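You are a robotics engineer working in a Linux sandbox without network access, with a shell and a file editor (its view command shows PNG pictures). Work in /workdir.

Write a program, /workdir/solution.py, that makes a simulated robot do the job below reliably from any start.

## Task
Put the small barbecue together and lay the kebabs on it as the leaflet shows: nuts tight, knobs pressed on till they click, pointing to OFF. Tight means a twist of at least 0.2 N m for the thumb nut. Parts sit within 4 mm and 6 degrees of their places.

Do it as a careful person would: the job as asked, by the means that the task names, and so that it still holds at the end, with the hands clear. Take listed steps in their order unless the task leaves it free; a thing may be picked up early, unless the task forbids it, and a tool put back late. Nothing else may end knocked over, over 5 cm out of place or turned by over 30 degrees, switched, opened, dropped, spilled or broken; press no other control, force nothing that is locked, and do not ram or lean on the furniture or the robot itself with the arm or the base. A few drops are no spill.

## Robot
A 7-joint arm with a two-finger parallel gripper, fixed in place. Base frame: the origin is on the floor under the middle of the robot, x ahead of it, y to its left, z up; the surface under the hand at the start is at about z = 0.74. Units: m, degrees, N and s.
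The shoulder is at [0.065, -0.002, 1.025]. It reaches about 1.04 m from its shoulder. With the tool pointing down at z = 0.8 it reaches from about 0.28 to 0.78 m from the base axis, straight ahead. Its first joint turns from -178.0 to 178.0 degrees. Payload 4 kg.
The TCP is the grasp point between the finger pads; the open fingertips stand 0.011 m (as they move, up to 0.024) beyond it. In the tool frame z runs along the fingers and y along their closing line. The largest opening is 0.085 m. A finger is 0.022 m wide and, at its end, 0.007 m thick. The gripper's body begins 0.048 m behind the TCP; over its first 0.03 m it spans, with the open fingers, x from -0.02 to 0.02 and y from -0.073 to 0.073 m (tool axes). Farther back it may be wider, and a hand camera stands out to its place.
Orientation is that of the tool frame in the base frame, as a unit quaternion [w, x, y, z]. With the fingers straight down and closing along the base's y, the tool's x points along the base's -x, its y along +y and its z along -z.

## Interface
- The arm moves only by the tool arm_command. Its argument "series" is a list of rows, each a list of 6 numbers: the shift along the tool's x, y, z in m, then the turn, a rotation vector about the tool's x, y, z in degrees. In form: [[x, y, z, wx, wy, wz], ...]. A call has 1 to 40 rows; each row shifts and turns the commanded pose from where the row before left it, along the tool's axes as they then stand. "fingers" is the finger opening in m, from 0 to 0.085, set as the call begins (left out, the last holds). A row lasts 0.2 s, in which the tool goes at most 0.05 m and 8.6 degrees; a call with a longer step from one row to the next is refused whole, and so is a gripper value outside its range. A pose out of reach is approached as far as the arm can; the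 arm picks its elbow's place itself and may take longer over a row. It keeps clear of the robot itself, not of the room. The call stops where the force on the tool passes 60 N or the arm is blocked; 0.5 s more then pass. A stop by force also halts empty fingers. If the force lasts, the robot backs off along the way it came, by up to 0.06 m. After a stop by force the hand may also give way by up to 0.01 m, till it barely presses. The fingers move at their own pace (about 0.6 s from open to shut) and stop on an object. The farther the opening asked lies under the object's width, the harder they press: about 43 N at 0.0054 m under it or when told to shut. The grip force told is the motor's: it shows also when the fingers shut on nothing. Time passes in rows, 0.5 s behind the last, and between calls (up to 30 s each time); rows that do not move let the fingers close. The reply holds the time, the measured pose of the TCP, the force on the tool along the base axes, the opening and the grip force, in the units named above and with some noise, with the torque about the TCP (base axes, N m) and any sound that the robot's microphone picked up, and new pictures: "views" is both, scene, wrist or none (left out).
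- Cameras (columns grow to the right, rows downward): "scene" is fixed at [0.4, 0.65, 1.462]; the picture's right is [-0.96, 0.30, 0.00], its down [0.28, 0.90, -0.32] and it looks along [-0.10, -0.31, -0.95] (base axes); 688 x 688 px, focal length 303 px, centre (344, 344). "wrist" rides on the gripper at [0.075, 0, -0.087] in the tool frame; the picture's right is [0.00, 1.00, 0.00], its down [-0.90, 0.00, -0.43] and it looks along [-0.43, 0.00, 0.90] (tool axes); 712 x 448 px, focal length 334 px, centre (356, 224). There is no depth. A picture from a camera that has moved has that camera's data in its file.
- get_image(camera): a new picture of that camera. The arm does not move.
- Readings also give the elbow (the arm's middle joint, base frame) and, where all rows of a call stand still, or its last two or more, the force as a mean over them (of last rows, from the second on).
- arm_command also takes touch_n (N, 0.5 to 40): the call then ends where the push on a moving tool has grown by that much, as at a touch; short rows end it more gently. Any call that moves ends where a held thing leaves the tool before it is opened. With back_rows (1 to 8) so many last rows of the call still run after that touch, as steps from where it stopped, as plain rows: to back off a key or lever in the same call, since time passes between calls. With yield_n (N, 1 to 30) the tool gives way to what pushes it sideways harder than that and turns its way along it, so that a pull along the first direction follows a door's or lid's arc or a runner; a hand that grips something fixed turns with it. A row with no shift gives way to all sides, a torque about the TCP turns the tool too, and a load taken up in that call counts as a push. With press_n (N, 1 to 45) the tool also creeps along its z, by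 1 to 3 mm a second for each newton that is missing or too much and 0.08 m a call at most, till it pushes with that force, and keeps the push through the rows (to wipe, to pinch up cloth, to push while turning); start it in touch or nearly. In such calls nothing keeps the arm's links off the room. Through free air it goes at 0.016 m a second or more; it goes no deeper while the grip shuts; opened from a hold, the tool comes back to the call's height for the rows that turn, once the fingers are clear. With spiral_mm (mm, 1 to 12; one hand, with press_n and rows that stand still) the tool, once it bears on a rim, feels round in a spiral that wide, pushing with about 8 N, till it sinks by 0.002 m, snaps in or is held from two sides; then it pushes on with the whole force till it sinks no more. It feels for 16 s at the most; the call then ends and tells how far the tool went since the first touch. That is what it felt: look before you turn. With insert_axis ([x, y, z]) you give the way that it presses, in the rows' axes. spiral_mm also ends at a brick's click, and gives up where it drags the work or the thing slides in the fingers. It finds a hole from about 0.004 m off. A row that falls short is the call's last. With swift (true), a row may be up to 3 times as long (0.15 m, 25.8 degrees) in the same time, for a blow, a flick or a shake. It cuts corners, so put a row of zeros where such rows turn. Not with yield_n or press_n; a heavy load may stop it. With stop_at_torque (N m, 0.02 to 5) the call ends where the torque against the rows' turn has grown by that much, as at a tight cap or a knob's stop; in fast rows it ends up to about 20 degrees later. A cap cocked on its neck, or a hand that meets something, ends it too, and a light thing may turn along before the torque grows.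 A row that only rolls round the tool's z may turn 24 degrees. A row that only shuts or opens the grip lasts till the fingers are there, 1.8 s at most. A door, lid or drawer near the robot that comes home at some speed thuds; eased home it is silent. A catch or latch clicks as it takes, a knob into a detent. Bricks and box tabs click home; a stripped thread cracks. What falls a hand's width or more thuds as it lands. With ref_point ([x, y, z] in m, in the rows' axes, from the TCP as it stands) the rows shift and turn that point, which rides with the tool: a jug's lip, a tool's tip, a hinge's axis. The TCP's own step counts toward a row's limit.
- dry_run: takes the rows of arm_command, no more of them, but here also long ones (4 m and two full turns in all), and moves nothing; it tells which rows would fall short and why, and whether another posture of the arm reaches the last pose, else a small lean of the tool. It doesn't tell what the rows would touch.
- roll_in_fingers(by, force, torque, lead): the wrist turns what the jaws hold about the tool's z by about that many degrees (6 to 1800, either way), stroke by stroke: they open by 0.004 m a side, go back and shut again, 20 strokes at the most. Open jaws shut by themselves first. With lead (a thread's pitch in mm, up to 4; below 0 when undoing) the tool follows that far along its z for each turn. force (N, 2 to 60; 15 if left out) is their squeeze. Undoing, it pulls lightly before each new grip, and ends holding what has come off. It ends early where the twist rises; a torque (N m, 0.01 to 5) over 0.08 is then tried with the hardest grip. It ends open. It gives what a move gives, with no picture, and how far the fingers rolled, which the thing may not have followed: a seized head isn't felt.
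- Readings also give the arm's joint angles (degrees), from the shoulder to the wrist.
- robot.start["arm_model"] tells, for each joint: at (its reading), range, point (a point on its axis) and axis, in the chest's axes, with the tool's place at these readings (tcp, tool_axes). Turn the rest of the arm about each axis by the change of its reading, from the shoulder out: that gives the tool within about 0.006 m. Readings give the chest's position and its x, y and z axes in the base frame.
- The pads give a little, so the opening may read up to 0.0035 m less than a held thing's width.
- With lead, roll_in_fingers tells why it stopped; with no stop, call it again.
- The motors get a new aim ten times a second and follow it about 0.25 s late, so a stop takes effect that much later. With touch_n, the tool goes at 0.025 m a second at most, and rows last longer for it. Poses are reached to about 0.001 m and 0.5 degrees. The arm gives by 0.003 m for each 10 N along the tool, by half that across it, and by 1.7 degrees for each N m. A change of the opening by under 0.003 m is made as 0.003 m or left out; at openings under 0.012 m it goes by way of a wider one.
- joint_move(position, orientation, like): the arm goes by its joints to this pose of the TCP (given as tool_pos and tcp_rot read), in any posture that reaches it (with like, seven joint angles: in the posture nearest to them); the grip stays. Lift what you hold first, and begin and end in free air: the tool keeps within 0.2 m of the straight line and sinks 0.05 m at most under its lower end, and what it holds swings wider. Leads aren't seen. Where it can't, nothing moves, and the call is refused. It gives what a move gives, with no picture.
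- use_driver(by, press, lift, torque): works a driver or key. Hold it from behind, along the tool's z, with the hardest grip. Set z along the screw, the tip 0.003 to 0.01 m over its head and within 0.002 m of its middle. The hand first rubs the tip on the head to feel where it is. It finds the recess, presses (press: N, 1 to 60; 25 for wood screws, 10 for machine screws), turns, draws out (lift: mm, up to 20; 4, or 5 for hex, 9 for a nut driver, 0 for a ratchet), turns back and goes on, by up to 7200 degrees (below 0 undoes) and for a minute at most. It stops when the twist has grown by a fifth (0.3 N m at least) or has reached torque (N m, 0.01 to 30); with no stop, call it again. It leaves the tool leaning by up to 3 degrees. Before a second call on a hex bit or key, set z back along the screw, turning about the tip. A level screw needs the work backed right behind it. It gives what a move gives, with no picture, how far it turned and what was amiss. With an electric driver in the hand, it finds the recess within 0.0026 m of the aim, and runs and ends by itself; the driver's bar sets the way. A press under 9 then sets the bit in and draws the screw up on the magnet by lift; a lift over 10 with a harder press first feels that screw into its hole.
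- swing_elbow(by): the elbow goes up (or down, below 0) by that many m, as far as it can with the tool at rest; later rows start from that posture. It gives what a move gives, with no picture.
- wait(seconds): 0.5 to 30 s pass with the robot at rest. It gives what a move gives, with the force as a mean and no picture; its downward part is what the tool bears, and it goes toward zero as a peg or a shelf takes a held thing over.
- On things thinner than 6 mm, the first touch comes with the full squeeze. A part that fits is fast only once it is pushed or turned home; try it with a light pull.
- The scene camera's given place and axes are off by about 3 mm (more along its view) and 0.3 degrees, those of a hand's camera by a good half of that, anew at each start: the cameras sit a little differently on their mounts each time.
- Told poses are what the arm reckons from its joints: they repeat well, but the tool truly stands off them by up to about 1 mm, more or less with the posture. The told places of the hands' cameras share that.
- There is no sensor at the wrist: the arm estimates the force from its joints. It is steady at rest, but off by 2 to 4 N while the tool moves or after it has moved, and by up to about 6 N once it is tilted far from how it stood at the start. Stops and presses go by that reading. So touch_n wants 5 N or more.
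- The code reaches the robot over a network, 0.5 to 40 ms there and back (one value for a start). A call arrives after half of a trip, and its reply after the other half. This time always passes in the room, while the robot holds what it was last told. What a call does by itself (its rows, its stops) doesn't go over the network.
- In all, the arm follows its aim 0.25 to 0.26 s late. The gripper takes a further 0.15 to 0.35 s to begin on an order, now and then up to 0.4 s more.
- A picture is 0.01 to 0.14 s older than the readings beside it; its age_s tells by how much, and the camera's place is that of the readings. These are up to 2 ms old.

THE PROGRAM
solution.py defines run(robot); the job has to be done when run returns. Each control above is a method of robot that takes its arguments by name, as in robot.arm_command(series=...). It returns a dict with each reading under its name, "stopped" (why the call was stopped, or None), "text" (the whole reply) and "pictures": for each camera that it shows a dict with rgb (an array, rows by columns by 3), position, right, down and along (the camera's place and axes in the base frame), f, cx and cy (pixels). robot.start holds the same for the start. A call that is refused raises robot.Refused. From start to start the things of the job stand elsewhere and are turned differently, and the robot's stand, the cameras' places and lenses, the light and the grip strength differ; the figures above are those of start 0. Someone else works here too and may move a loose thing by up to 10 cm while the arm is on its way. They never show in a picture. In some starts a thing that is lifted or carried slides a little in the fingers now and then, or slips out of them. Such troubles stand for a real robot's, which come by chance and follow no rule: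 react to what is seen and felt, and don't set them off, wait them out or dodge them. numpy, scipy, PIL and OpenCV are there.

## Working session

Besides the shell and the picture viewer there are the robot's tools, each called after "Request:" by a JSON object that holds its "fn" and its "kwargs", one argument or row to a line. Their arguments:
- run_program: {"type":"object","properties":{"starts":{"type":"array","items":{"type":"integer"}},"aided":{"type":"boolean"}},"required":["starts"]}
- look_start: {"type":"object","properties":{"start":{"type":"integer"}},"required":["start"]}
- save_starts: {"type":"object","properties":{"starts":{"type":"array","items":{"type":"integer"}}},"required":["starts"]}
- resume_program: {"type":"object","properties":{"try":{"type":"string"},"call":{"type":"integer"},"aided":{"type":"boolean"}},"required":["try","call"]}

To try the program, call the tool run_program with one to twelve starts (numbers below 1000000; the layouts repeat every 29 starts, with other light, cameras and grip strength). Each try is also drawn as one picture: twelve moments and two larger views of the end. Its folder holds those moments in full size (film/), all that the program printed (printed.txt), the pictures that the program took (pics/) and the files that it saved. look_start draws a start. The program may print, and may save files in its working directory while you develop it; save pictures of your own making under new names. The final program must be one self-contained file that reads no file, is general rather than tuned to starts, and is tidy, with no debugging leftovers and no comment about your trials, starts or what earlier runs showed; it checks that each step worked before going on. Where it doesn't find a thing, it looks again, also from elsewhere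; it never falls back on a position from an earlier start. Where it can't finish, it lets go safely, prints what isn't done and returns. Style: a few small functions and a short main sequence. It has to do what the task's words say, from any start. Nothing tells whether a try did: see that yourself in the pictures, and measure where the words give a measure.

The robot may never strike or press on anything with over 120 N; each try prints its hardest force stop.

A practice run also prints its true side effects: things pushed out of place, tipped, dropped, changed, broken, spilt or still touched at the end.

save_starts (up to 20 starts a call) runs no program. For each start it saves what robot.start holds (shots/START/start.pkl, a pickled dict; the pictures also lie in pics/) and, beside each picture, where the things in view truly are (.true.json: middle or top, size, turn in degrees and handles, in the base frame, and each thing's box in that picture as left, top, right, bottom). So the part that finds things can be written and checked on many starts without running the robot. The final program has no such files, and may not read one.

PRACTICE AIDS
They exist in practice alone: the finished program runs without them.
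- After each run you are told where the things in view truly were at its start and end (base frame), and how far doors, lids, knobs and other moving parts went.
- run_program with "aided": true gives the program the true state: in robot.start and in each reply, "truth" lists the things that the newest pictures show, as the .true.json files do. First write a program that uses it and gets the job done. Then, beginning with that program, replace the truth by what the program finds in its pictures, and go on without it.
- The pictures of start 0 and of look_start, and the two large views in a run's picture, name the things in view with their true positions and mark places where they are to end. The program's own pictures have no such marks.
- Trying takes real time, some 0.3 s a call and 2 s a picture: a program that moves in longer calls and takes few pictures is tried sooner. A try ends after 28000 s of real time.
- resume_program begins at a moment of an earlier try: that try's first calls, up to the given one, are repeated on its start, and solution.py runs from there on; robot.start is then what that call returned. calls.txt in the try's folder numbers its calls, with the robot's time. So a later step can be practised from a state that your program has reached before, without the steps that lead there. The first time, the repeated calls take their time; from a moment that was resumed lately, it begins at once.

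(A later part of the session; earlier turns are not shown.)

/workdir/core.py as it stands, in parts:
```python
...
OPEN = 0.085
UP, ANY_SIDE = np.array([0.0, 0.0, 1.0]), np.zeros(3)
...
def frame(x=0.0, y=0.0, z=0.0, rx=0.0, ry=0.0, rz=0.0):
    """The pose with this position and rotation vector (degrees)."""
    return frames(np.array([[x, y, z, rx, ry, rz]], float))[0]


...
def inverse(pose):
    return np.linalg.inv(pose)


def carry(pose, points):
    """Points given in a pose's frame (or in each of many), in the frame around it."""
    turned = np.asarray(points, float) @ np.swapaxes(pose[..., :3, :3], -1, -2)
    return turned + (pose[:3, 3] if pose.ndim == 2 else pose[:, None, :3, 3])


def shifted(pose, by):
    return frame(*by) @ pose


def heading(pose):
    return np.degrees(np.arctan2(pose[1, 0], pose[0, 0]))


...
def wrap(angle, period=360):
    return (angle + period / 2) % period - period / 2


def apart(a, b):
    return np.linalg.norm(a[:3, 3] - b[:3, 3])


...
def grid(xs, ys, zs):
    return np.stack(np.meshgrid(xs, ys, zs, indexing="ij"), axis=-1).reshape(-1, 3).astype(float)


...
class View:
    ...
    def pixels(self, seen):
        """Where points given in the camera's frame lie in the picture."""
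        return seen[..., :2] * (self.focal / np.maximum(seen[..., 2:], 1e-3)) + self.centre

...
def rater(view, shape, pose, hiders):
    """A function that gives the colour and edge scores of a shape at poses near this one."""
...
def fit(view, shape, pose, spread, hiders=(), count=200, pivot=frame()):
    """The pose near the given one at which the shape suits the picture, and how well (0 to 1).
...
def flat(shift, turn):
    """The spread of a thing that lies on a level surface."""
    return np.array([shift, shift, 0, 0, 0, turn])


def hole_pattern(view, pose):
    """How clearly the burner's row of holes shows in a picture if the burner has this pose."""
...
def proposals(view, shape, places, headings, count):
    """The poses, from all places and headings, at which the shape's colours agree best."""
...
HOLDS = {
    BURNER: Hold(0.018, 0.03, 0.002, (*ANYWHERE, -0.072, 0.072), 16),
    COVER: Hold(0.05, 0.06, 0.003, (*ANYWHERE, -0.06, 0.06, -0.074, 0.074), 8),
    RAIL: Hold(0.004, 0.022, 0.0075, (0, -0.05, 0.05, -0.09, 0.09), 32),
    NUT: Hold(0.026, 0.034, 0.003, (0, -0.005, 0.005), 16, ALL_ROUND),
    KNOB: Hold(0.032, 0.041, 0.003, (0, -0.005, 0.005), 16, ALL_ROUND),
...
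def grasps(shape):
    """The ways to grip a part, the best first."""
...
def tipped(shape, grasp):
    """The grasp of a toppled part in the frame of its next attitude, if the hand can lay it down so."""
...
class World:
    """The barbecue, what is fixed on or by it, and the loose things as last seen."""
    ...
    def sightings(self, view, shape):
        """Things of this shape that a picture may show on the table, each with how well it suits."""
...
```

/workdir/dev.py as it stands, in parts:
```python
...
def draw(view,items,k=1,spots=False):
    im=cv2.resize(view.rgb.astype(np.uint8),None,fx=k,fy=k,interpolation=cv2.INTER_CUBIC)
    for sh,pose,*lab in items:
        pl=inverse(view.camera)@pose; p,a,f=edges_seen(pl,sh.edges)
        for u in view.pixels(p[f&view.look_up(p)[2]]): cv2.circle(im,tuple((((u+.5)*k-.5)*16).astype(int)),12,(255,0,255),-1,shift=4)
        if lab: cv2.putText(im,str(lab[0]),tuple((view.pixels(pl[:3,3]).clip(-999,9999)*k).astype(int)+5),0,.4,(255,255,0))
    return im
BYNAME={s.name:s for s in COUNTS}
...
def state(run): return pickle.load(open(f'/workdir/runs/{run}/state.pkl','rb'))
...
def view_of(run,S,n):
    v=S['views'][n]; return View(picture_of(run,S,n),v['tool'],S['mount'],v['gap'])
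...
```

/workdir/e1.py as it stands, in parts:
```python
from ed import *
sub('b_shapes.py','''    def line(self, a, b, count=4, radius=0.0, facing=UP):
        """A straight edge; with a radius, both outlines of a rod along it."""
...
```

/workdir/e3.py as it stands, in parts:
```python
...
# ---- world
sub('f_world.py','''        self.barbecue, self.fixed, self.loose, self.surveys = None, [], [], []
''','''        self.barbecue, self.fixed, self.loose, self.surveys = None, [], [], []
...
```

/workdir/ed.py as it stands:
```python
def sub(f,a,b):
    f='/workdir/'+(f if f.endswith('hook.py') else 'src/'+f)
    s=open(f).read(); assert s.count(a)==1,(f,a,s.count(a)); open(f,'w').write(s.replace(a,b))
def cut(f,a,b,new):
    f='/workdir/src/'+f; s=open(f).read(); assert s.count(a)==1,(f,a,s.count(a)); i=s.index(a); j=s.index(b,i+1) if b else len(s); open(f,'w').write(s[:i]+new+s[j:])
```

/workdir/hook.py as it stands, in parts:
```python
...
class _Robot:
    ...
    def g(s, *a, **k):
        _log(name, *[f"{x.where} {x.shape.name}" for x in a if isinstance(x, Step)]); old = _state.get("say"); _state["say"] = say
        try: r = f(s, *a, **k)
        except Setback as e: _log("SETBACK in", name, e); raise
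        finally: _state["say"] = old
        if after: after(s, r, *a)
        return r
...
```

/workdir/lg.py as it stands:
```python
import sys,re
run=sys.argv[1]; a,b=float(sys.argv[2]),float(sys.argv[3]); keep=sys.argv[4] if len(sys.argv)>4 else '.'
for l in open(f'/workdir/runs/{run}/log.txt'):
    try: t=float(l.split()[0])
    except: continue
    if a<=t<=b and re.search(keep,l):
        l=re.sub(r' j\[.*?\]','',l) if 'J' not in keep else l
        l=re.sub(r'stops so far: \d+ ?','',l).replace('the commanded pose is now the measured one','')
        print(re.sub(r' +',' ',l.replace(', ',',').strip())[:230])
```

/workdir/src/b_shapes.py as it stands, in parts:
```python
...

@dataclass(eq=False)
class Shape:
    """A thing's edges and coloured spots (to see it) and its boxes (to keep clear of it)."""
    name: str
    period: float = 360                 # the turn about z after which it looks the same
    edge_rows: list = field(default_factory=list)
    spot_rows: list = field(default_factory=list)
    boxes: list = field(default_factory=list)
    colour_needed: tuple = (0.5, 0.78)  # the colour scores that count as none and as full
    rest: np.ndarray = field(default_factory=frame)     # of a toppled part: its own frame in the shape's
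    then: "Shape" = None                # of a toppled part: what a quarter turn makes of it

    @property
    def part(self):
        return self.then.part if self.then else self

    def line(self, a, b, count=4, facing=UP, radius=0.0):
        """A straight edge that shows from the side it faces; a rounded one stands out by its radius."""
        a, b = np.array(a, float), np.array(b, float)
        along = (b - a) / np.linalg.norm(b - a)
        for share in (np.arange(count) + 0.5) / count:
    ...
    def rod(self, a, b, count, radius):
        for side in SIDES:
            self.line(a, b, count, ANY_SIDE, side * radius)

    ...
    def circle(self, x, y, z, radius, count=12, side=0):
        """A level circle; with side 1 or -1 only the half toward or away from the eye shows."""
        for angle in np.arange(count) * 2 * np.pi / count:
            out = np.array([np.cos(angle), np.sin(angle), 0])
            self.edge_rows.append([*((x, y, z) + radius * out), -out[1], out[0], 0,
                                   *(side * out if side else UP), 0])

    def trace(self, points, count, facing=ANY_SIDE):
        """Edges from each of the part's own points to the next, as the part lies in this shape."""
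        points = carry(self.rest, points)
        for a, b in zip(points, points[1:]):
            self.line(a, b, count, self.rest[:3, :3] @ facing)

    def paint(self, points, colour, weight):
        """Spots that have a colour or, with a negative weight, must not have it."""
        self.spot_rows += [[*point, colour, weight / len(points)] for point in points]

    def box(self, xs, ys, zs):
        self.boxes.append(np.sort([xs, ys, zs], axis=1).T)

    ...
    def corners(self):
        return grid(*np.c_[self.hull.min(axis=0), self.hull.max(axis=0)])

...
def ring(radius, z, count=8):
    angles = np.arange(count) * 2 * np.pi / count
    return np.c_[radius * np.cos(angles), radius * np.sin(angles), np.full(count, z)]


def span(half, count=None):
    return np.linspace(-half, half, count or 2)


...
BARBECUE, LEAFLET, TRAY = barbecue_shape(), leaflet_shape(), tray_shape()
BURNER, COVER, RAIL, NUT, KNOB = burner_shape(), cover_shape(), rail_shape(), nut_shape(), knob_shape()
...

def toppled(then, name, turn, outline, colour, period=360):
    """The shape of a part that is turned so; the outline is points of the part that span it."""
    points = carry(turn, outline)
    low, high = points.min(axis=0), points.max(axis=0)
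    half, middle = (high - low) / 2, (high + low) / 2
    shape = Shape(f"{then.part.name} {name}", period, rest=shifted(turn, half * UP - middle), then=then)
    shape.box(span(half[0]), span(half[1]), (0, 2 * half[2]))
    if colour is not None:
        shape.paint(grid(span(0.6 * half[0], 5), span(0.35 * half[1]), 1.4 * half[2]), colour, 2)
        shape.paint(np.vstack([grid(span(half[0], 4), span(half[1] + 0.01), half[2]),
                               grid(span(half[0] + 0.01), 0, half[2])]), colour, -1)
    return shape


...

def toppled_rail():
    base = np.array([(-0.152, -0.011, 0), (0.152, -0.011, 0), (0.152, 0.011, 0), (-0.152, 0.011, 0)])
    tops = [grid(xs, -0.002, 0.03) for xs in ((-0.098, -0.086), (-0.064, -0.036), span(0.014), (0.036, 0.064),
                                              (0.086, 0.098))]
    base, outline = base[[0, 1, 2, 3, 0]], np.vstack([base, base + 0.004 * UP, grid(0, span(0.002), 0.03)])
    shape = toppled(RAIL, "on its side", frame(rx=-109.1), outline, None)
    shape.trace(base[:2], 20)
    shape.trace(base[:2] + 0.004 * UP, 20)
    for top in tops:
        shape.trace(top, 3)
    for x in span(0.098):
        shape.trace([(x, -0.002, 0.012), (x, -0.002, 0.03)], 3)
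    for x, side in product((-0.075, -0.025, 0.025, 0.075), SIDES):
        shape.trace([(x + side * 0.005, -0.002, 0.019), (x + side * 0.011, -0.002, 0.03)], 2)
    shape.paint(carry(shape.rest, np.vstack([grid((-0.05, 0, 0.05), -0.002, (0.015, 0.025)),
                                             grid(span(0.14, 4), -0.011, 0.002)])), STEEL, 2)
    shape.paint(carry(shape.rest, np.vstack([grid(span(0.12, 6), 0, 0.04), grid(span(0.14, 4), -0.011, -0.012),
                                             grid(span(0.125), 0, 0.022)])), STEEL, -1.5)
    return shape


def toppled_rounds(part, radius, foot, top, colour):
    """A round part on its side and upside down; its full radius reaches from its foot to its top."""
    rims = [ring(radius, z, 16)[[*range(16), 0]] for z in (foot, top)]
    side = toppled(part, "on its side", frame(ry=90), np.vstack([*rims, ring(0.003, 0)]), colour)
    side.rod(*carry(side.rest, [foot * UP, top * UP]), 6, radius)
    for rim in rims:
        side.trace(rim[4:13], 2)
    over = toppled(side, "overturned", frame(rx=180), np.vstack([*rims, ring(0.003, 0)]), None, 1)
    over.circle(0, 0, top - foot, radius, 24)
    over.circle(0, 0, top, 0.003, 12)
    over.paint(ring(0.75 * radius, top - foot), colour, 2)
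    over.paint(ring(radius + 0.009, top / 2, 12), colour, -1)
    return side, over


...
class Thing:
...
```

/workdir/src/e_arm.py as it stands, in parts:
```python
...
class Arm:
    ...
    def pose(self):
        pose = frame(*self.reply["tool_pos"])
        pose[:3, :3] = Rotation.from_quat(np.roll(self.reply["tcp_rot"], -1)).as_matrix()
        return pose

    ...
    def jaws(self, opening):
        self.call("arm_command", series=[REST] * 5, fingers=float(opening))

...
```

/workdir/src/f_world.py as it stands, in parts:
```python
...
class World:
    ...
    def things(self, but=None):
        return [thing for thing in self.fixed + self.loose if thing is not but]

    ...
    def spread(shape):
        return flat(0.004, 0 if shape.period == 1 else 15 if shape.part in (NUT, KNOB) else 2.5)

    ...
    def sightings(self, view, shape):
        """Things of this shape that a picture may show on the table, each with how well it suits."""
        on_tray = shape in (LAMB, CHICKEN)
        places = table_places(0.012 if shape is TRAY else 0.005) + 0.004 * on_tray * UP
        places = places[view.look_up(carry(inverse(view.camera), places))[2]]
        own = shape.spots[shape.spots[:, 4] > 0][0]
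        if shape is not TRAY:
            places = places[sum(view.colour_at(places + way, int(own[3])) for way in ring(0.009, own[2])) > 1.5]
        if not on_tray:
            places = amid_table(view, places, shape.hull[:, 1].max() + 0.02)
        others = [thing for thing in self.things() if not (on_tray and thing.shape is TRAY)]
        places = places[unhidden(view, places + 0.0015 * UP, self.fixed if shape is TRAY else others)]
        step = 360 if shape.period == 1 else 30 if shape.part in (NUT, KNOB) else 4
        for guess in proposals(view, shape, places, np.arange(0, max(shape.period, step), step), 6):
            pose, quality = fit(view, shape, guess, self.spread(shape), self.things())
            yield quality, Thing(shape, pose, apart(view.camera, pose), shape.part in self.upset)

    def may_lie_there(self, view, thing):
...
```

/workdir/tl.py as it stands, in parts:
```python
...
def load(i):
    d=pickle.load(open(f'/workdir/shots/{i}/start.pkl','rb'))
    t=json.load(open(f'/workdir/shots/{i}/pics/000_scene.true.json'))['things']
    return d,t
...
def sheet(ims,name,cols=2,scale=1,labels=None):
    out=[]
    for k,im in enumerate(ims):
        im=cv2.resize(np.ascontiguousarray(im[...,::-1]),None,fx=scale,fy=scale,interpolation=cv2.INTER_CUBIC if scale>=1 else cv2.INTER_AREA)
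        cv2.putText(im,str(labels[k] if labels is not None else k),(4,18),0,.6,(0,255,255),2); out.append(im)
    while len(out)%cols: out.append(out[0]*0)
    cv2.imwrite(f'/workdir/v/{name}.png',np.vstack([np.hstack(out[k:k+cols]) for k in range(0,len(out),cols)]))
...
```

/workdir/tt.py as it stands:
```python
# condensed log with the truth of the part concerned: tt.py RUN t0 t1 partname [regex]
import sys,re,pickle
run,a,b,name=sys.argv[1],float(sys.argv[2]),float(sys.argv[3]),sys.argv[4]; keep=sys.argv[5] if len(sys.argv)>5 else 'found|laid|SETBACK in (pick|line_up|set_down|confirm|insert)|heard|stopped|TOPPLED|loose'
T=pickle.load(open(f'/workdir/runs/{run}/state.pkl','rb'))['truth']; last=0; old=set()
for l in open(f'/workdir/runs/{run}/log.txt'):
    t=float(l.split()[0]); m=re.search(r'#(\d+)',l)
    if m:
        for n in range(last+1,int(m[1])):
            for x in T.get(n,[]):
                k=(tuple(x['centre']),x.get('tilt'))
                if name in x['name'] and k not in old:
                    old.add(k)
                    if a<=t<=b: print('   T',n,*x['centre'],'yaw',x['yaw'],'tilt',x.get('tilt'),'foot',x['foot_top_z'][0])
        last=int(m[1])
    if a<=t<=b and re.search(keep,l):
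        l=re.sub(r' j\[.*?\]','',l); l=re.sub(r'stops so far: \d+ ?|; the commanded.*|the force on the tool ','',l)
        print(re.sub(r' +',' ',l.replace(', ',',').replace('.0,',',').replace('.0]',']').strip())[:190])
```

View /workdir/v/a.png

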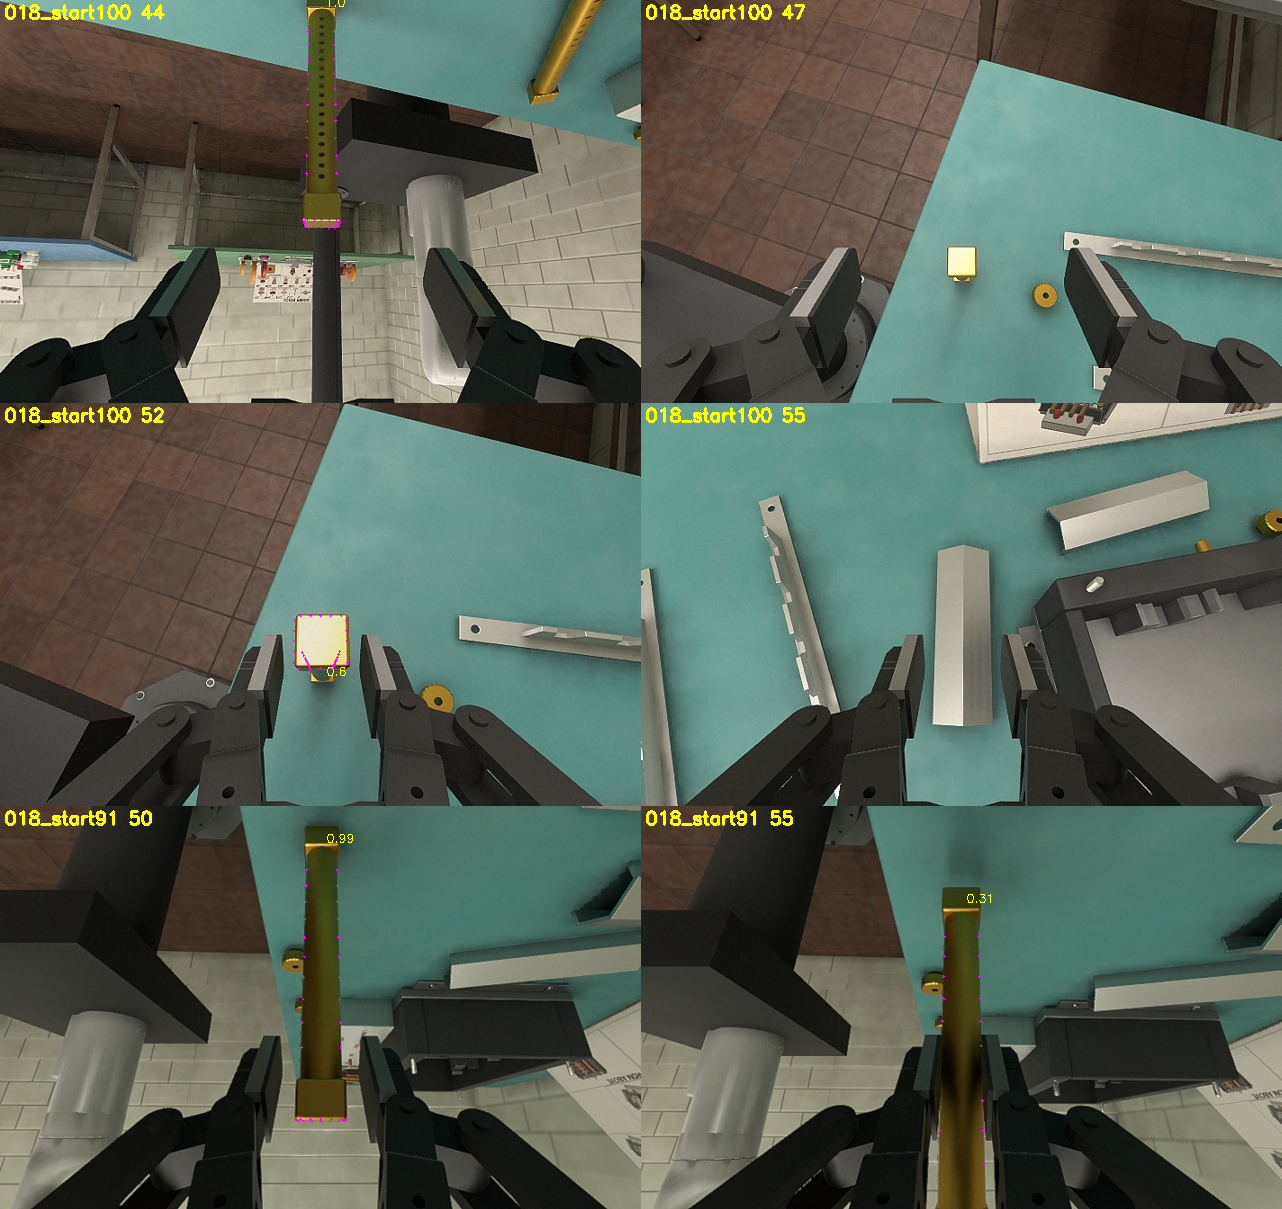

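```bash
cd /workdir && python3 tt.py 018_start100 140 1200 "flame cover" 'found flame|laid flame|heard|stopped' | head -24; echo;  python3 tt.py 018_start91 140 400 "flame cover" 'found flame|laid flame|heard|stopped' | head; python3 lg.py 018_start100 1120 1135; python3 lg.py 018_start91 606 617; python3 lg.py 018_start91 340 360
```

```text
149.1 laid flame cover on end [690,230,740,0,0,100] [0,0,0,0,0,0]
   T 73 0.69 0.23 0.819 yaw -170.0 tilt 90 foot 0.74
   T 144 0.69 0.23 0.82 yaw -168.0 tilt 90 foot 0.74
   T 158 0.67 0.136 0.752 yaw 171.0 tilt 153 foot 0.728
522.6 #251 arm_ 7 {'touch_n': 8} p[0.344,0.2116,0.764] F[-2.3,-5.1,1.6] g0.0319/47.9 stopped in row 7: changed by as much as was asked
694.0 #349 arm_ 18 {'touch_n': 8} p[0.5269,-0.1393,0.7925] F[-0.2,-1.3,0.7] g0.0177/47.7 stopped in row 18: changed by as much as was asked
700.3 found flame cover [710.5,-36.7,740,0,0,97.3] grasp [-0,-0,24.1,-0,-0,180] 0.0
705.3 found flame cover [710.8,-36.4,740,0,0,97.3] grasp [-0,-0,24.1,-0,-0,180] 0.0
   T 365 0.711 -0.035 0.773 yaw -173.0 tilt 0 foot 0.76
   T 368 0.522 -0.016 0.875 yaw -89.0 tilt 0 foot 0.861
   T 370 0.522 -0.015 0.846 yaw -89.0 tilt 0 foot 0.833
   T 372 0.523 -0.016 0.847 yaw -89.0 tilt 0 foot 0.834
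   T 374 0.523 -0.015 0.846 yaw -89.0 tilt 1 foot 0.832
   T 376 0.523 -0.015 0.804 yaw -89.0 tilt 0 foot 0.79
742.4 found flame cover overturned [667.3,136.3,740,0,0,81] grasp [6.8,9.8,36.5,59.4,38.3,154.7] 5.5
749.9 found flame cover overturned [667.3,136.3,740,0,0,81] grasp [6.8,9.8,36.5,59.4,38.3,154.7] 5.5
   T 396 0.67 0.136 0.772 yaw 171.0 tilt 153 foot 0.748
764.9 #397 arm_ 40 {} p[0.661,0.1423,0.8968] F[-0.9,-1.8,-1.1] g0.0391/0.1 stopped in row 6: the held thing left the tool
764.9 SETBACK in lay_down stopped in row 6: the held thing left the tool
764.9 SETBACK in set_down stopped in row 6: the held thing left the tool
   T 401 0.686 0.13 0.752 yaw 167.0 tilt 153 foot 0.728

   T 70 0.669 0.28 0.774 yaw -90.0 tilt 0 foot 0.76
150.0 #73 arm_ 7 {'touch_n': 8} p[0.4539,0.3107,0.765] F[-0.5,0,4.2] g0.05/43.0 heard: thud
159.6 laid flame cover [450,290,740,0,0,80] [0,0,0,0,0,0]
159.6 found flame cover [450,290,740,0,0,80] grasp [-13.2,0,24.7,-0,42,0] 6.3
161.9 found flame cover [450.7,290.5,740,0,0,79.8] grasp [-13.2,0,24.7,-0,42,0] 6.3
   T 80 0.45 0.29 0.754 yaw -10.0 tilt 0 foot 0.74
   T 89 0.451 0.29 0.774 yaw -10.0 tilt 0 foot 0.76
183.0 #92 arm_ 7 {'touch_n': 8} p[0.4567,0.3093,0.8063] F[0.1,0.8,-0.1] g0.05/42.8 stopped in row 7: changed by as much as was asked
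192.2 laid flame cover on end [450,320,740,0,0,120] [0,0,0,0,0,0]
   T 98 0.451 0.32 0.819 yaw 30.0 tilt 90 foot 0.74
1122.6 #583 arm_ 7 {} p[0.3158,0.4234,0.79] F[-0.7,0.8,0.7] g0.0331/0.0
1124.1 #584 arm_ 5 {'fingers': 0.0332} p[0.3159,0.4234,0.7899] F[-0.8,0.8,1.0] g0.0331/0.1
1125.5 #585 arm_ 7 {} p[0.316,0.4234,0.8299] F[-0.2,-0.8,1.3] g0.0331/0.0 out of reach,approached as far as the arm can: row 4 (row 4: the arm would meet the robot's body; short by 0.013 m and 0.0 degrees)
1128.0 #586 arm_ 5 {'fingers': 0.085} p[0.3162,0.4234,0.8299] F[-0.3,-0.5,1.2] g0.0853/0.0
1128.0 laid thumb nut on its side [360.0,440.0,740.0,0.0,0.0,20.0] [0.0,0.0,2.5,0.0,0.0,0.0]
1128.0 pick back right thumb nut
1128.0 find back right thumb nut
1128.0 found thumb nut overturned [375.0,-267.4,740.0,0.0,0.0,0.0] grasp [-8.7,0.0,25.9,-0.0,-42.0,-0.0] 5.5
1128.9 #587 arm_ 40 {} p[0.316,0.4235,0.832] F[-0.7,0.3,1.6] g0.0853/0.1 out of reach,approached as far as the arm can: row 1 (row 1: the arm would meet the robot's body; short by 0.024 m and 0.0 degrees)
1128.9 SETBACK in pick the arm does not reach there
1128.9 recover back right thumb nut
607.2 #290 arm_ 5 {'fingers': 0.0396} p[0.4807,0.2591,0.8044] F[-0.3,-0.5,-1.7] g0.0405/0.0
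609.1 #291 arm_ 7 {} p[0.4811,0.2596,0.8839] F[-0.1,-0.4,-1.4] g0.0405/0.0
611.5 #292 arm_ 5 {'fingers': 0.085} p[0.4811,0.2596,0.8837] F[-0.2,-0.5,-1.3] g0.0853/0.0
611.5 laid gas knob [480.0,260.0,740.0,0.0,0.0,40.0] [0.0,0.0,0.0,0.0,0.0,0.0]
611.5 pick left gas knob
611.5 find left gas knob
611.5 found gas knob [480.0,260.0,740.0,0.0,0.0,40.0] grasp [8.3,-1.5,26.5,3.7,41.9,-9.5] 5.5
615.9 #293 arm_ 20 {} p[0.4867,0.2639,0.904] F[0.5,0.4,0.0] g0.0853/0.4 out of reach,approached as far as the arm can: row 18 (row 18: joint 6 at its end (1 is at the shoulder); short by 0.001 m and 4.0 degrees)
615.9 SETBACK in pick the arm does not reach there
615.9 PHASE2
615.9 do left burner tube
615.9 pick left burner tube
615.9 find left burner tube
615.9 found burner tube [551.3,511.0,740.0,0.0,0.0,27.1] grasp [0.0,0.0,26.4,-0.0,0.0,0.0] 0.0
341.7 #166 arm_ 38 {} p[0.6667,0.34,0.9117] F[-0.1,-3.0,-1.3] g0.0853/0.2
341.7 find back skewer rail
341.7 found skewer rail [680.5,344.3,740.0,0.0,0.0,176.7] grasp [-0.0,-0.0,31.9,-0.0,-0.0,180.0] 0.0
344.5 #168 arm_ 5 {'fingers': 0.022} p[0.6669,0.3396,0.912] F[-0.1,-3.1,-1.3] g0.0218/0.1
346.0 #169 arm_ 5 {} p[0.6794,0.3442,0.8168] F[0.0,0.1,-1.5] g0.0218/0.0
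347.5 #171 arm_ 2 {} p[0.6798,0.3447,0.8024] F[-0.3,0.3,-1.2] g0.0218/0.0
348.4 #172 arm_ 2 {} p[0.6797,0.3446,0.8021] F[-0.3,0.3,-1.2] g0.0218/0.1
349.3 #173 arm_ 2 {} p[0.6807,0.3441,0.8016] F[0.0,1.5,0.0] g0.0218/0.1
351.3 #174 arm_ 7 {'touch_n': 10} p[0.6805,0.3445,0.7715] F[0.5,-0.6,0.8] g0.0218/0.0
353.4 #175 arm_ 5 {'fingers': 0.0} p[0.6805,0.3445,0.7716] F[-0.1,0.2,1.4] g0.0041/40.0
354.9 #176 arm_ 5 {} p[0.6799,0.3437,0.7913] F[-0.8,-0.2,-4.2] g0.0041/39.8
354.9 inspect
354.9 fit 177 skewer rail [-0.2,-0.3,0.1,0.1,-0.2,-0.0] 0.96
354.9 set_down back skewer rail
354.9 SETBACK in set_down no free spot to set it down
```

```bash
cd /workdir && cat > t15.py <<'E'
# crops of parts by their truth: t15.py RUN:call:name ...
from dev import *
def crops(run,n,name,tilted=True,half=.03,px=210):
    S=state(run); v=view_of(run,S,n); out=[]
    for x in S['truth'].get(n,[]):
        if name in x['name'] and (tilted is None or (x.get('tilt',0)>20)==tilted):
            c=carry(inverse(v.camera),x['centre']); u=v.pixels(c); r=half*v.focal/c[2]
            M=np.array([[px/2/r,0,px/2-u[0]*px/2/r],[0,px/2/r,px/2-u[1]*px/2/r]])
            out.append((cv2.warpAffine(v.rgb,M,(px,px),flags=cv2.INTER_CUBIC),f"{n} t{x['tilt']} d{np.linalg.norm(c):.2f}"))
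    return out
if __name__=='__main__':
  o=[]
  for run in ('018_start100','018_start91'):
    S=state(run)
    for name in ('thumb nut','gas knob'):
        c=[]
        for n,T in S['truth'].items():
            if S['views'].get(n,{}).get('tool') is None: continue
            cam=S['views'][n]['tool']@S['mount']
            for x in T:
                if x['name']==name and x.get('tilt',0)>20 and x['centre'][2]<.76: c.append((np.linalg.norm(cam[:3,3]-x['centre']),n))
        c=sorted(c); c=[q for q in c if q[0]<.36]; c=c[::max(1,len(c)//6)][:6]
        for d,n in c: o+=crops(run,n,name)[:1]
  sheet([a for a,b in o],'a',6,1,[b for a,b in o])
E
python3 t15.py; python3 -c "
from dev import *
for s in HOLDS: print(s.name,len(grasps(s)),sum(tipped(s,g.closed) is not None for g in grasps(s)) if s.then else '')
import pickle; s=pickle.load(open(glob.glob('shots/*/start.pkl')[0],'rb')); print([j['range'] for j in s['arm_model']['joints']] if 'joints' in s['arm_model'] else s['arm_model'])"
```

```text
burner tube 1284 
flame cover 964 
skewer rail 1592 
thumb nut 10260 
gas knob 10260 
lamb kebab 105 
chicken kebab 105 
burner tube on end 16 6
flame cover on end 14 6
flame cover overturned 236 28
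skewer rail on its side 102 102
burner tube rolled 1284 170
burner tube rolled 1284 170
burner tube rolled 1284 170
thumb nut on its side 342 18
thumb nut overturned 684 216
gas knob on its side 342 18
gas knob overturned 684 216
{'at': [47.34, 13.71, -1.72, 88.5, 0.43, 77.84, 130.86], 'range': [[-175.0, 175.0], [-126.0, 126.0], [-175.0, 175.0], [2.0, 145.0], [-175.0, 175.0], [-117.0, 117.0], [-175.0, 175.0]], 'point': [[0.06, 0.0, -0.1284], [0.064, -0.0036, 0.0], [0.1024, 0.0287, 0.2044], [0.1314, 0.0695, 0.4088], [0.26, 0.2277, 0.3648], [0.3276, 0.3061, 0.3424], [0.3275, 0.3061, 0.175]], 'axis': [[0.0, 0.0, 1.0], [-0.7354, 0.6777, 0.0], [-0.1606, -0.1742, -0.9715], [-0.7548, 0.6559, 0.0071], [-0.64, -0.7387, 0.2113], [-0.7558, 0.6548, -0.0002], [0.0003, 0.0007, 1.0]], 'slides': [False, False, False, False, False, False, False], 'tcp': [0.3274, 0.306, 0.0329], 'tool_axes': [[-1.0, 0.0007, 0.0003], [0.0007, 1.0, -0.0007], [-0.0003, -0.0007, -1.0]]}
```

View /workdir/v/a.png

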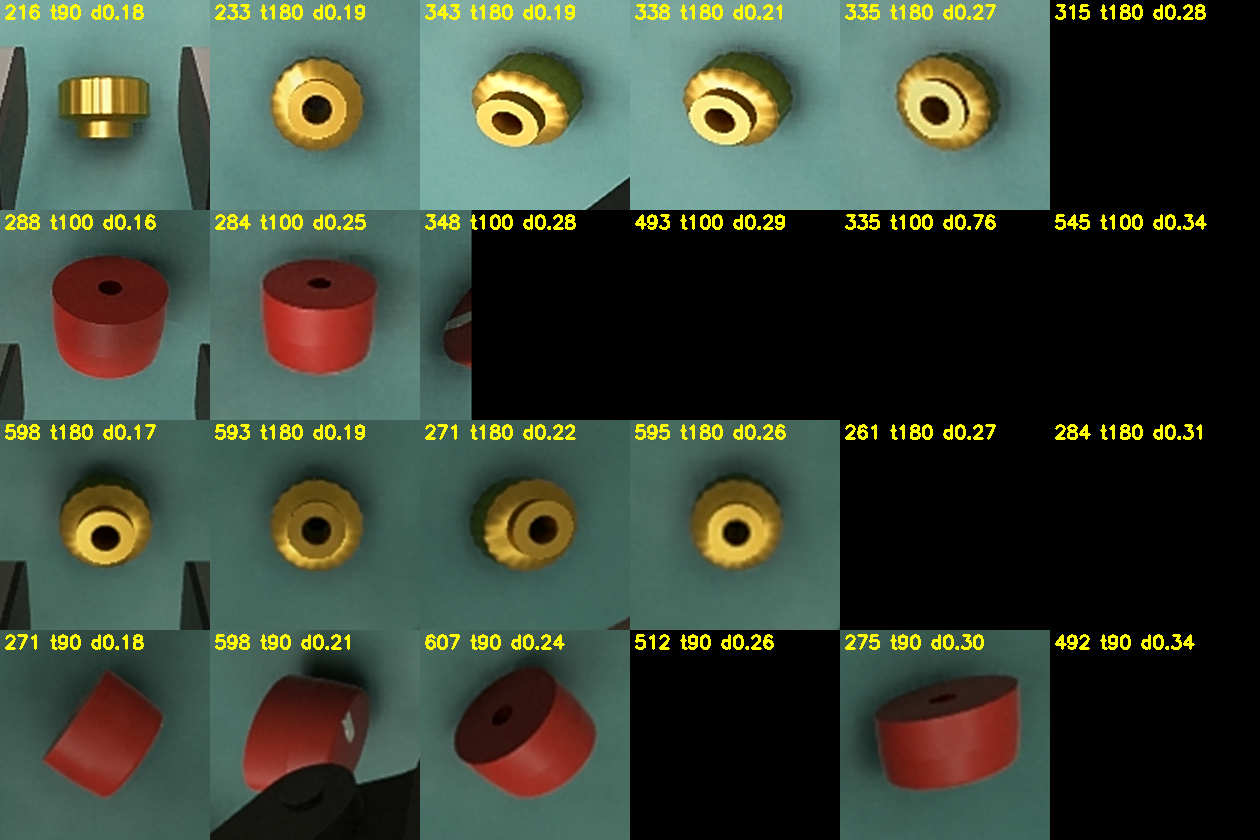

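```bash
cd /workdir && cp -r src src_018 && cat > e6.py <<'E'
from ed import *
cut('b_shapes.py','def toppled(then','def toppled_rail','''def toppled(then, name, turn, outline, period=360):
    """The shape of a part that is turned so; the outline is points of the part that span it."""
    points = carry(turn, outline)
    low, high = points.min(axis=0), points.max(axis=0)
    half, middle = (high - low) / 2, (high + low) / 2
    shape = Shape(f"{then.part.name} {name}", period, rest=shifted(turn, half * UP - middle), then=then)
    shape.box(span(half[0]), span(half[1]), (0, 2 * half[2]))
    return shape


def paint_all(shape, colour):
    """Gives a shape one colour, which the table around it does not have."""
    half = shape.corners[-1] * (1, 1, 0.5)
    shape.paint(grid(span(0.6 * half[0], 5), span(0.35 * half[1]), 1.4 * half[2]), colour, 2)
    shape.paint(np.vstack([grid(span(half[0], 4), span(half[1] + 0.01), half[2]),
                           grid(span(half[0] + 0.01), 0, half[2])]), colour, -1)


def toppled_burners():
    """A burner is rolled by standing it on end and laying it down another way."""
    standing = toppled(BURNER, "on end", frame(ry=-90), BURNER.corners)
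    rolled = [toppled(standing, "rolled", frame(rx=roll), BURNER.corners) for roll in (90, 180, 270)]
    return standing, [replace(shape, edge_rows=BURNER.edge_rows, spot_rows=BURNER.spot_rows) for shape in rolled]


def toppled_covers():
    profile = np.array([(0, -0.025, 0), (0, -0.025, 0.0141), (0, 0, 0.0273), (0, 0.025, 0.0141), (0, 0.025, 0)])
    ends = [profile + (x, 0, 0) for x in span(0.0795)]
    standing = toppled(COVER, "on end", frame(ry=-90), np.vstack(ends))
    over = toppled(standing, "overturned", frame(rx=152.2), np.vstack(ends))
    paint_all(over, STEEL)
    for end in ends:
        over.trace(end, 4)
    for line in np.swapaxes(ends, 0, 1):
        over.trace(line, 10)
    return standing, over


''')
sub('b_shapes.py','frame(rx=-109.1), outline, None)','frame(rx=-109.1), outline)')
cut('b_shapes.py','def toppled_rounds','@dataclass(eq=False)\nclass Thing','''def toppled_rounds(part, colour, *stages):
    """A round part on its side and upside down; each of its stages has a radius, a foot and a top."""
    outline = np.vstack([ring(radius, z, 16) for radius, *zs in stages for z in zs])
    side = toppled(part, "on its side", frame(ry=90), outline)
    over = toppled(side, "overturned", frame(rx=180), outline, 1)
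    (underside, *_), (radius, foot, height) = stages[0], stages[-1]
    for stage, *zs in stages:
        side.rod(*carry(side.rest, np.outer(zs, UP)), 4, stage)
        for z in zs:
            side.trace(ring(stage, z, 16)[5:12], 2)
    side.trace(ring(0.003, 0, 16), 1, -UP)
    paint_all(side, colour)
    over.circle(0, 0, height, 0.003, 24)
    over.circle(0, 0, height, underside, 32)
    over.circle(0, 0, height - foot, radius, 24, side=-1)
    over.paint(ring(0.75 * radius, height - foot), colour, 2)
    over.paint(ring(radius + 0.009, height / 2, 12), colour, -1)
    return side, over


(STANDING_BURNER, ROLLED_BURNERS), (STANDING_COVER, OVERTURNED_COVER) = toppled_burners(), toppled_covers()
TOPPLED = {COVER: [OVERTURNED_COVER], RAIL: [toppled_rail()], KNOB: toppled_rounds(KNOB, RED, (0.0156, 0, 0.0205)),
           NUT: toppled_rounds(NUT, BRASS, (0.0069, 0, 0.005), (0.0128, 0.005, 0.016))}


''')
sub('e_arm.py','fingers=float(opening))','fingers=float(min(opening, OPEN)))')
E
python3 e6.py; cat > t16.py <<'E'
# qualities of upright/toppled models against truth
from dev import *
from multiprocessing import Pool
import collections
PART=BYNAME[sys.argv[1]]; RUNS=sys.argv[3:]; D=float(sys.argv[2])
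def job(a):
    run,n,x=a; S=state(run); v=view_of(run,S,n); w=World(); w.fixed=[Thing(BARBECUE,S['barbecue'])]; r=[]
    for sh in [PART,*TOPPLED[PART]]:
        c=[(q,t) for q,t in w.sightings(v,sh) if np.linalg.norm(t.pose[:2,3]-x['centre'][:2])<.02]
        q,t=max(c,key=lambda z:z[0],default=(0,None))
        r.append((round(q,2),None if t is None else int(wrap(heading(t.pose)-x['yaw']-(0 if PART is RAIL else 90))),None if t is None else round(1e3*np.linalg.norm(t.pose[:2,3]-x['centre'][:2]))))
    d=v.camera[:3,3]-x['centre']
    return x['tilt'],run[-3:],n,round(np.linalg.norm(d),2),int(np.degrees(np.arccos(d[2]/np.linalg.norm(d)))),r
J=collections.defaultdict(list)
for run in RUNS:
    S=state(run)
    for n,T in S['truth'].items():
        V=S['views'].get(n,{})
        if V.get('tool') is None: continue
        cam=V['tool']@S['mount']
        for x in T:
            if x['name']==PART.name and x['centre'][2]<.757:
                c=carry(inverse(cam),x['centre']); u=c[:2]/c[2]
                if 0<c[2] and np.linalg.norm(c)<D and abs(u[0])<.7 and -.55<u[1]<.15+.3*(V['gap']>.055 and abs(u[0])<.15): J[round(x['tilt']/45)].append((run,n,x))
J=sum((j[::max(1,len(j)//10)][:12] for j in J.values()),[])
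for r in sorted(Pool(8).map(job,J),key=lambda r:r[:4]): print(*r[:5],*[' '.join(map(str,z)).ljust(13) for z in r[5]],sep=' | ')
E
R="018_start100 018_start91"; python3 t16.py "thumb nut" .3 $R; python3 t16.py "gas knob" .3 $R
```

```text
0 | 100 | 28 | 0.21 | 28 | 0.98 46 1     | 0.49 40 4     | 0.46 46 1    
0 | 100 | 241 | 0.24 | 41 | 0.94 163 0    | 0.53 178 6    | 0.45 163 6   
0 | 100 | 525 | 0.26 | 30 | 1.0 -35 1     | 0.4 118 4     | 0.48 -35 1   
0 | 100 | 537 | 0.29 | 32 | 0.96 12 1     | 0.49 132 3    | 0.45 12 1    
0 | t91 | 35 | 0.21 | 43 | 0.96 161 0    | 0.52 -123 3   | 0.43 161 6   
0 | t91 | 89 | 0.22 | 76 | 0.75 161 1    | 0.68 171 13   | 0.76 161 11  
0 | t91 | 201 | 0.2 | 15 | 1.0 23 0      | 0.42 39 3     | 0.6 23 0     
0 | t91 | 492 | 0.23 | 31 | 0.96 -37 0    | 0.41 -38 5    | 0.47 -37 1   
0 | t91 | 525 | 0.17 | 26 | 0.94 23 0     | 0.47 77 2     | 0.53 23 0    
0 | t91 | 542 | 0.26 | 34 | 0.97 -37 1    | 0.55 -2 3     | 0.45 -37 1   
90 | 100 | 208 | 0.21 | 53 | 0.57 61 5     | 0.78 -178 2   | 0.67 61 11   
90 | 100 | 211 | 0.27 | 3 | 0.6 61 2      | 0.74 62 2     | 0.66 61 2    
90 | t91 | 222 | 0.23 | 15 | 0.8 -160 3    | 0.9 -179 1    | 0.71 -160 2  
90 | t91 | 226 | 0.27 | 5 | 0.6 -160 2    | 0.92 -179 0   | 0.66 -160 3  
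180 | 100 | 233 | 0.19 | 10 | 0.94 45 2     | 0.58 41 1     | 0.78 45 2    
180 | 100 | 335 | 0.27 | 25 | 0.79 45 3     | 0.69 66 3     | 0.81 45 1    
180 | 100 | 338 | 0.21 | 43 | 0.76 45 6     | 0.75 37 5     | 0.79 45 1    
180 | 100 | 566 | 0.19 | 11 | 0.91 45 2     | 0.65 26 4     | 0.75 45 1    
180 | 100 | 568 | 0.28 | 2 | 0.97 45 1     | 0.6 90 0      | 0.85 45 1    
180 | t91 | 245 | 0.19 | 10 | 0.91 -53 2    | 0.63 62 0     | 0.83 -53 1   
180 | t91 | 271 | 0.22 | 30 | 0.75 -53 4    | 0.71 -26 1    | 0.77 -53 1   
180 | t91 | 593 | 0.19 | 11 | 0.94 -53 2    | 0.53 -46 1    | 0.86 -53 1   
180 | t91 | 595 | 0.26 | 17 | 0.75 -53 3    | 0.62 -69 2    | 0.78 -53 1   
180 | t91 | 598 | 0.17 | 27 | 0.67 -53 4    | 0.49 13 7     | 0.69 -53 2   
0 | 100 | 237 | 0.27 | 2 | 0.99 0 1      | 0.46 159 5    | 0.74 50 1    
0 | 100 | 241 | 0.23 | 39 | 0.99 -2 0     | 0.67 142 6    | 0.62 113 1   
0 | 100 | 248 | 0.21 | 43 | 0.99 -2 1     | 0.62 135 8    | 0.61 113 1   
0 | 100 | 263 | 0.27 | 2 | 0.98 0 1      | 0.61 -123 4   | 0.73 113 1   
0 | t91 | 250 | 0.27 | 2 | 0.99 -2 1     | 0.41 111 5    | 0.73 58 1    
0 | t91 | 275 | 0.25 | 16 | 0.9 -1 0      | 0.58 90 0     | 0.57 -78 1   
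0 | t91 | 279 | 0.16 | 26 | 0.46 -71 0    | 0.84 -67 3    | 0.61 -78 1   
90 | 100 | 258 | 0.18 | 10 | 0.51 -149 1   | 0.94 0 1      | 0.51 -40 1   
90 | 100 | 306 | 0.27 | 26 | 0.67 20 2     | 0.95 0 1      | 0.58 -40 2   
90 | 100 | 309 | 0.19 | 39 | 0.65 8 5      | 0.6 100 2     | 0.46 -40 4   
90 | t91 | 271 | 0.18 | 11 | 0.45 1 4      | 1.0 179 1     | 0.51 160 6   
90 | t91 | 595 | 0.28 | 33 | 0.61 -170 1   | 0.85 179 1    | 0.46 160 1   
90 | t91 | 605 | 0.26 | 34 | 0.58 83 3     | 0.97 -179 0   | 0.54 160 2   
90 | t91 | 607 | 0.24 | 38 | 0.74 -176 4   | 0.97 177 1    | 0.5 160 3    
100 | 100 | 282 | 0.2 | 54 | 0.62 26 17    | 0.61 7 7      | 0.5 -12 13   
100 | 100 | 284 | 0.25 | 18 | 0.61 -108 1   | 0.61 86 4     | 0.57 -12 1   
100 | 100 | 288 | 0.16 | 28 | 0.63 17 2     | 0.75 84 4     | 0.63 -12 3   
100 | 100 | 302 | 0.18 | 11 | 0.55 161 1    | 0.91 -179 0   | 0.47 105 2   
```

```bash
cd /workdir && cat > e7.py <<'E'
from ed import *
sub('b_shapes.py','''what a quarter turn makes of it
''','''what a quarter turn makes of it
    favour: float = 0.0                 # how much worse than another shape it may suit and yet be believed
''')
sub('b_shapes.py','''    over.paint(ring(radius + 0.009, height / 2, 12), colour, -1)
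''','''    over.paint(ring(radius + 0.009, height / 2, 12), colour, -1)
    over.favour = 0.2 * (len(stages) > 1)
''')
sub('f_world.py','''        for guess in proposals(view, shape, places, np.arange(0, max(shape.period, step), step), 6):
            pose, quality = fit(view, shape, guess, self.spread(shape), self.things())
            yield quality, Thing(shape, pose, apart(view.camera, pose), shape.part in self.upset)
''','''        turns = range(0, 360, 45) if step == 30 else [0]
        for guess in proposals(view, shape, places, np.arange(0, max(shape.period, step), step), 6):
            pose, quality = max((fit(view, shape, guess @ frame(rz=turn), self.spread(shape), self.things())
                                 for turn in turns), key=lambda result: result[1])
            thing = Thing(shape, pose, apart(view.camera, pose), shape.part in self.upset)
            yield quality + shape.favour * (quality > 0.65), thing
''')
E
python3 e7.py; R="018_start100 018_start91"; python3 t16.py "gas knob" .3 $R | cut -c1-100; python3 t16.py "flame cover" .45 $R
```

```text
0 | 100 | 237 | 0.27 | 2 | 1.0 0 1       | 0.62 45 1     | 0.74 50 1    
0 | 100 | 241 | 0.23 | 39 | 0.99 -2 0     | 0.69 -39 6    | 0.62 113 1   
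0 | 100 | 248 | 0.21 | 43 | 0.99 -2 1     | 0.71 -39 8    | 0.61 113 1   
0 | 100 | 263 | 0.27 | 2 | 0.98 -1 1     | 0.64 -96 3    | 0.73 113 1   
0 | t91 | 250 | 0.27 | 2 | 0.99 -2 1     | 0.57 -119 3   | 0.73 58 1    
0 | t91 | 275 | 0.25 | 16 | 0.9 -1 0      | 0.64 99 0     | 0.57 -78 1   
0 | t91 | 279 | 0.16 | 26 | 1.0 -1 0      | 0.84 -67 3    | 0.61 -78 1   
90 | 100 | 258 | 0.18 | 10 | 0.62 25 1     | 0.95 1 1      | 0.51 -40 1   
90 | 100 | 306 | 0.27 | 26 | 0.67 -9 3     | 0.95 0 1      | 0.58 -40 2   
90 | 100 | 309 | 0.19 | 39 | 0.65 8 5      | 0.89 -2 1     | 0.46 -40 4   
90 | t91 | 271 | 0.18 | 11 | 0.61 -178 4   | 1.0 179 1     | 0.51 160 6   
90 | t91 | 595 | 0.28 | 33 | 0.68 -20 3    | 0.95 -1 1     | 0.46 160 1   
90 | t91 | 605 | 0.26 | 34 | 0.72 176 4    | 0.99 0 0      | 0.54 160 2   
90 | t91 | 607 | 0.24 | 38 | 0.74 -176 4   | 0.99 0 0      | 0.5 160 3    
100 | 100 | 282 | 0.2 | 54 | 0.65 21 17    | 0.71 -178 2   | 0.5 -12 13   
100 | 100 | 284 | 0.25 | 18 | 0.69 9 2      | 0.88 -179 2   | 0.57 -12 1   
100 | 100 | 288 | 0.16 | 28 | 0.68 117 4    | 0.78 -178 1   | 0.63 -12 3   
100 | 100 | 302 | 0.18 | 11 | 0.71 7 3      | 0.91 -179 0   | 0.47 105 2   
0 | 100 | 25 | 0.37 | 42 | 0.98 -179 1   | 0.28 170 5   
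0 | 100 | 55 | 0.27 | 11 | 1.0 -179 1    | 0.4 179 1    
0 | 100 | 84 | 0.38 | 32 | 0.97 -179 1   | 0.33 -179 7  
0 | 100 | 109 | 0.44 | 11 | 1.0 -179 1    | 0.55 -179 4  
0 | 100 | 360 | 0.16 | 28 | 1.0 -179 0    | 0.49 -179 0  
0 | t91 | 46 | 0.41 | 53 | 0.94 -179 1   | 0.5 -174 12  
0 | t91 | 60 | 0.28 | 32 | 0.94 179 1    | 0.41 179 3   
0 | t91 | 83 | 0.12 | 54 | 1.0 0 0       | 0.05 0 12    
0 | t91 | 107 | 0.39 | 35 | 1.0 -179 0    | 0.49 179 3   
0 | t91 | 117 | 0.39 | 35 | 0.99 -179 0   | 0.56 179 4   
0 | t91 | 140 | 0.44 | 14 | 1.0 179 1     | 0.43 -179 8  
0 | t91 | 345 | 0.43 | 10 | 0.99 179 0    | 0.5 179 6    
153 | 100 | 158 | 0.23 | 36 | 0.63 179 5    | 0 None None  
153 | 100 | 356 | 0.35 | 46 | 0.44 -178 14  | 0 None None  
153 | 100 | 389 | 0.19 | 27 | 0.49 -179 9   | 0.43 166 5   
153 | 100 | 405 | 0.33 | 13 | 0.61 179 10   | 0.63 179 3   
153 | 100 | 409 | 0.34 | 18 | 0.58 179 6    | 0.53 179 1   
153 | 100 | 413 | 0.33 | 11 | 0.64 179 10   | 0.64 -179 12 
153 | 100 | 417 | 0.33 | 17 | 0.54 179 8    | 0.55 178 0   
153 | 100 | 442 | 0.19 | 13 | 0.56 175 8    | 0.45 -178 11 
153 | 100 | 446 | 0.19 | 13 | 0.42 -177 4   | 0.64 178 12  
153 | 100 | 508 | 0.29 | 29 | 0.49 178 5    | 0.56 -176 7  
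153 | t91 | 583 | 0.27 | 29 | 0.66 -1 3     | 0.54 1 12    
153 | t91 | 590 | 0.3 | 25 | 0.71 0 4      | 0.63 0 11    
```

```bash
cd /workdir && cat > t17.py <<'E'
from dev import *
rows=[]
for run in sys.argv[1:]:
    S=state(run)
    for n,T in S['truth'].items():
        V=S['views'].get(n,{})
        if V.get('tool') is None: continue
        cam=V['tool']@S['mount']
        for x in T:
            if x['name']==BURNER.name and x['centre'][2]<.757:
                c=carry(inverse(cam),x['centre']); u=c[:2]/c[2]
                if 0<c[2] and np.linalg.norm(c)<.3 and abs(u[0])<.9 and -.6<u[1]<.4:
                    v=view_of(run,S,n)
                    p,q=max((fit(v,BURNER,frame(*x['centre'][:2],.74,rz=x['yaw']+a),flat(.002,1.5)) for a in (0,90)),key=lambda z:z[1])
                    d=carry(inverse(p),cam[:3,3])
                    if q>.7: rows.append((x['tilt'],run[-3:],n,round(np.linalg.norm(c),2),int(np.degrees(np.arctan2(d[1],d[2]))),int(np.degrees(np.arctan2(d[0],d[2]))),round(q,2),*[round(hole_pattern(v,p@s.rest),3) for s in (BURNER,*ROLLED_BURNERS)]))
rows.sort()
for r in rows[::1+len(rows)//36]: print(*r)
E
python3 t17.py 018_start100 018_start91 018_start109
```

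```text
0 100 25 0.27 0 -2 1.0 0.069 0.0 0.0 0.0
0 100 25 0.29 14 13 0.98 0.0 0.0 0.0 0.0
0 100 28 0.18 0 -3 0.99 0.135 0.0 0.0 0.0
0 100 28 0.2 21 19 1.0 0.092 0.0 0.0 0.004
0 100 35 0.18 24 22 0.99 0.108 0.0 0.0 0.001
0 100 258 0.2 20 11 1.0 0.097 0.0 0.0 0.001
0 100 306 0.26 0 20 1.0 0.072 0.0 0.0 0.0
0 100 309 0.18 0 30 0.98 0.111 0.0 0.0 0.0
0 109 29 0.14 0 -55 1.0 0.06 0.0 0.0 0.0
0 t91 25 0.27 0 2 1.0 0.073 0.0 0.0 0.0
0 t91 28 0.17 0 3 1.0 0.132 0.0 0.0 0.0
0 t91 295 0.25 -1 14 1.0 0.079 0.0 0.0 0.0
0 t91 298 0.17 0 25 0.99 0.131 0.0 0.0 0.0
90 109 66 0.19 -10 0 1.0 0.002 0.0 0.0 0.0
180 100 188 0.29 -15 3 1.0 0.0 0.0 0.0 0.0
180 100 191 0.19 -13 3 1.0 0.001 0.0 0.0 0.0
180 100 198 0.16 -14 4 0.95 0.001 0.0 0.0 0.0
180 100 208 0.28 60 -19 0.96 0.011 0.0 0.0 0.005
180 100 233 0.22 32 1 0.99 0.006 0.0 0.0 0.004
180 100 335 0.25 0 7 0.99 0.001 0.0 0.0 0.0
180 100 338 0.17 0 25 1.0 0.0 0.0 0.0 0.0
```

```bash
cd /workdir && cat > a.py <<'E'
from dev import *
out=[];lab=[]
for run,ns in (('018_start100',(158,389,442,446)),('018_start91',(583,590))):
    S=state(run)
    for n in ns:
        v=view_of(run,S,n); x=[x for x in S['truth'][n] if x['name']=='flame cover' and x['tilt']>100][0]
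        p,q=max((fit(v,OVERTURNED_COVER.alone,frame(*x['centre'][:2],.74,rz=x['yaw']+a),flat(.004,1)) for a in (90,270)),key=lambda z:z[1])
        print(n,rater(v,OVERTURNED_COVER,p,[])(p[None]).round(2).T,carry(inverse(p),x['centre']).round(4))
        im=draw(v,[(OVERTURNED_COVER,p)],1.5); u=v.pixels(carry(inverse(v.camera),x['centre']))*1.5
        out.append(cv2.getRectSubPix(im,(420,460),tuple(u))); lab.append(f'{n} {q:.2f}')
sheet(out,'a',3,1,lab)
E
python3 a.py
```

```text
158 [[0.77 0.72]] [ 0.0012 -0.0026  0.012 ]
389 [[0.99 0.71]] [ 0.0012 -0.0028  0.012 ]
442 [[1.   0.73]] [ 0.0009 -0.0036  0.012 ]
446 [[1.   0.76]] [-0.0006 -0.0034  0.012 ]
583 [[1.   0.86]] [ 0.0002 -0.0035  0.012 ]
590 [[1.   0.88]] [ 0.0004 -0.0035  0.012 ]
```

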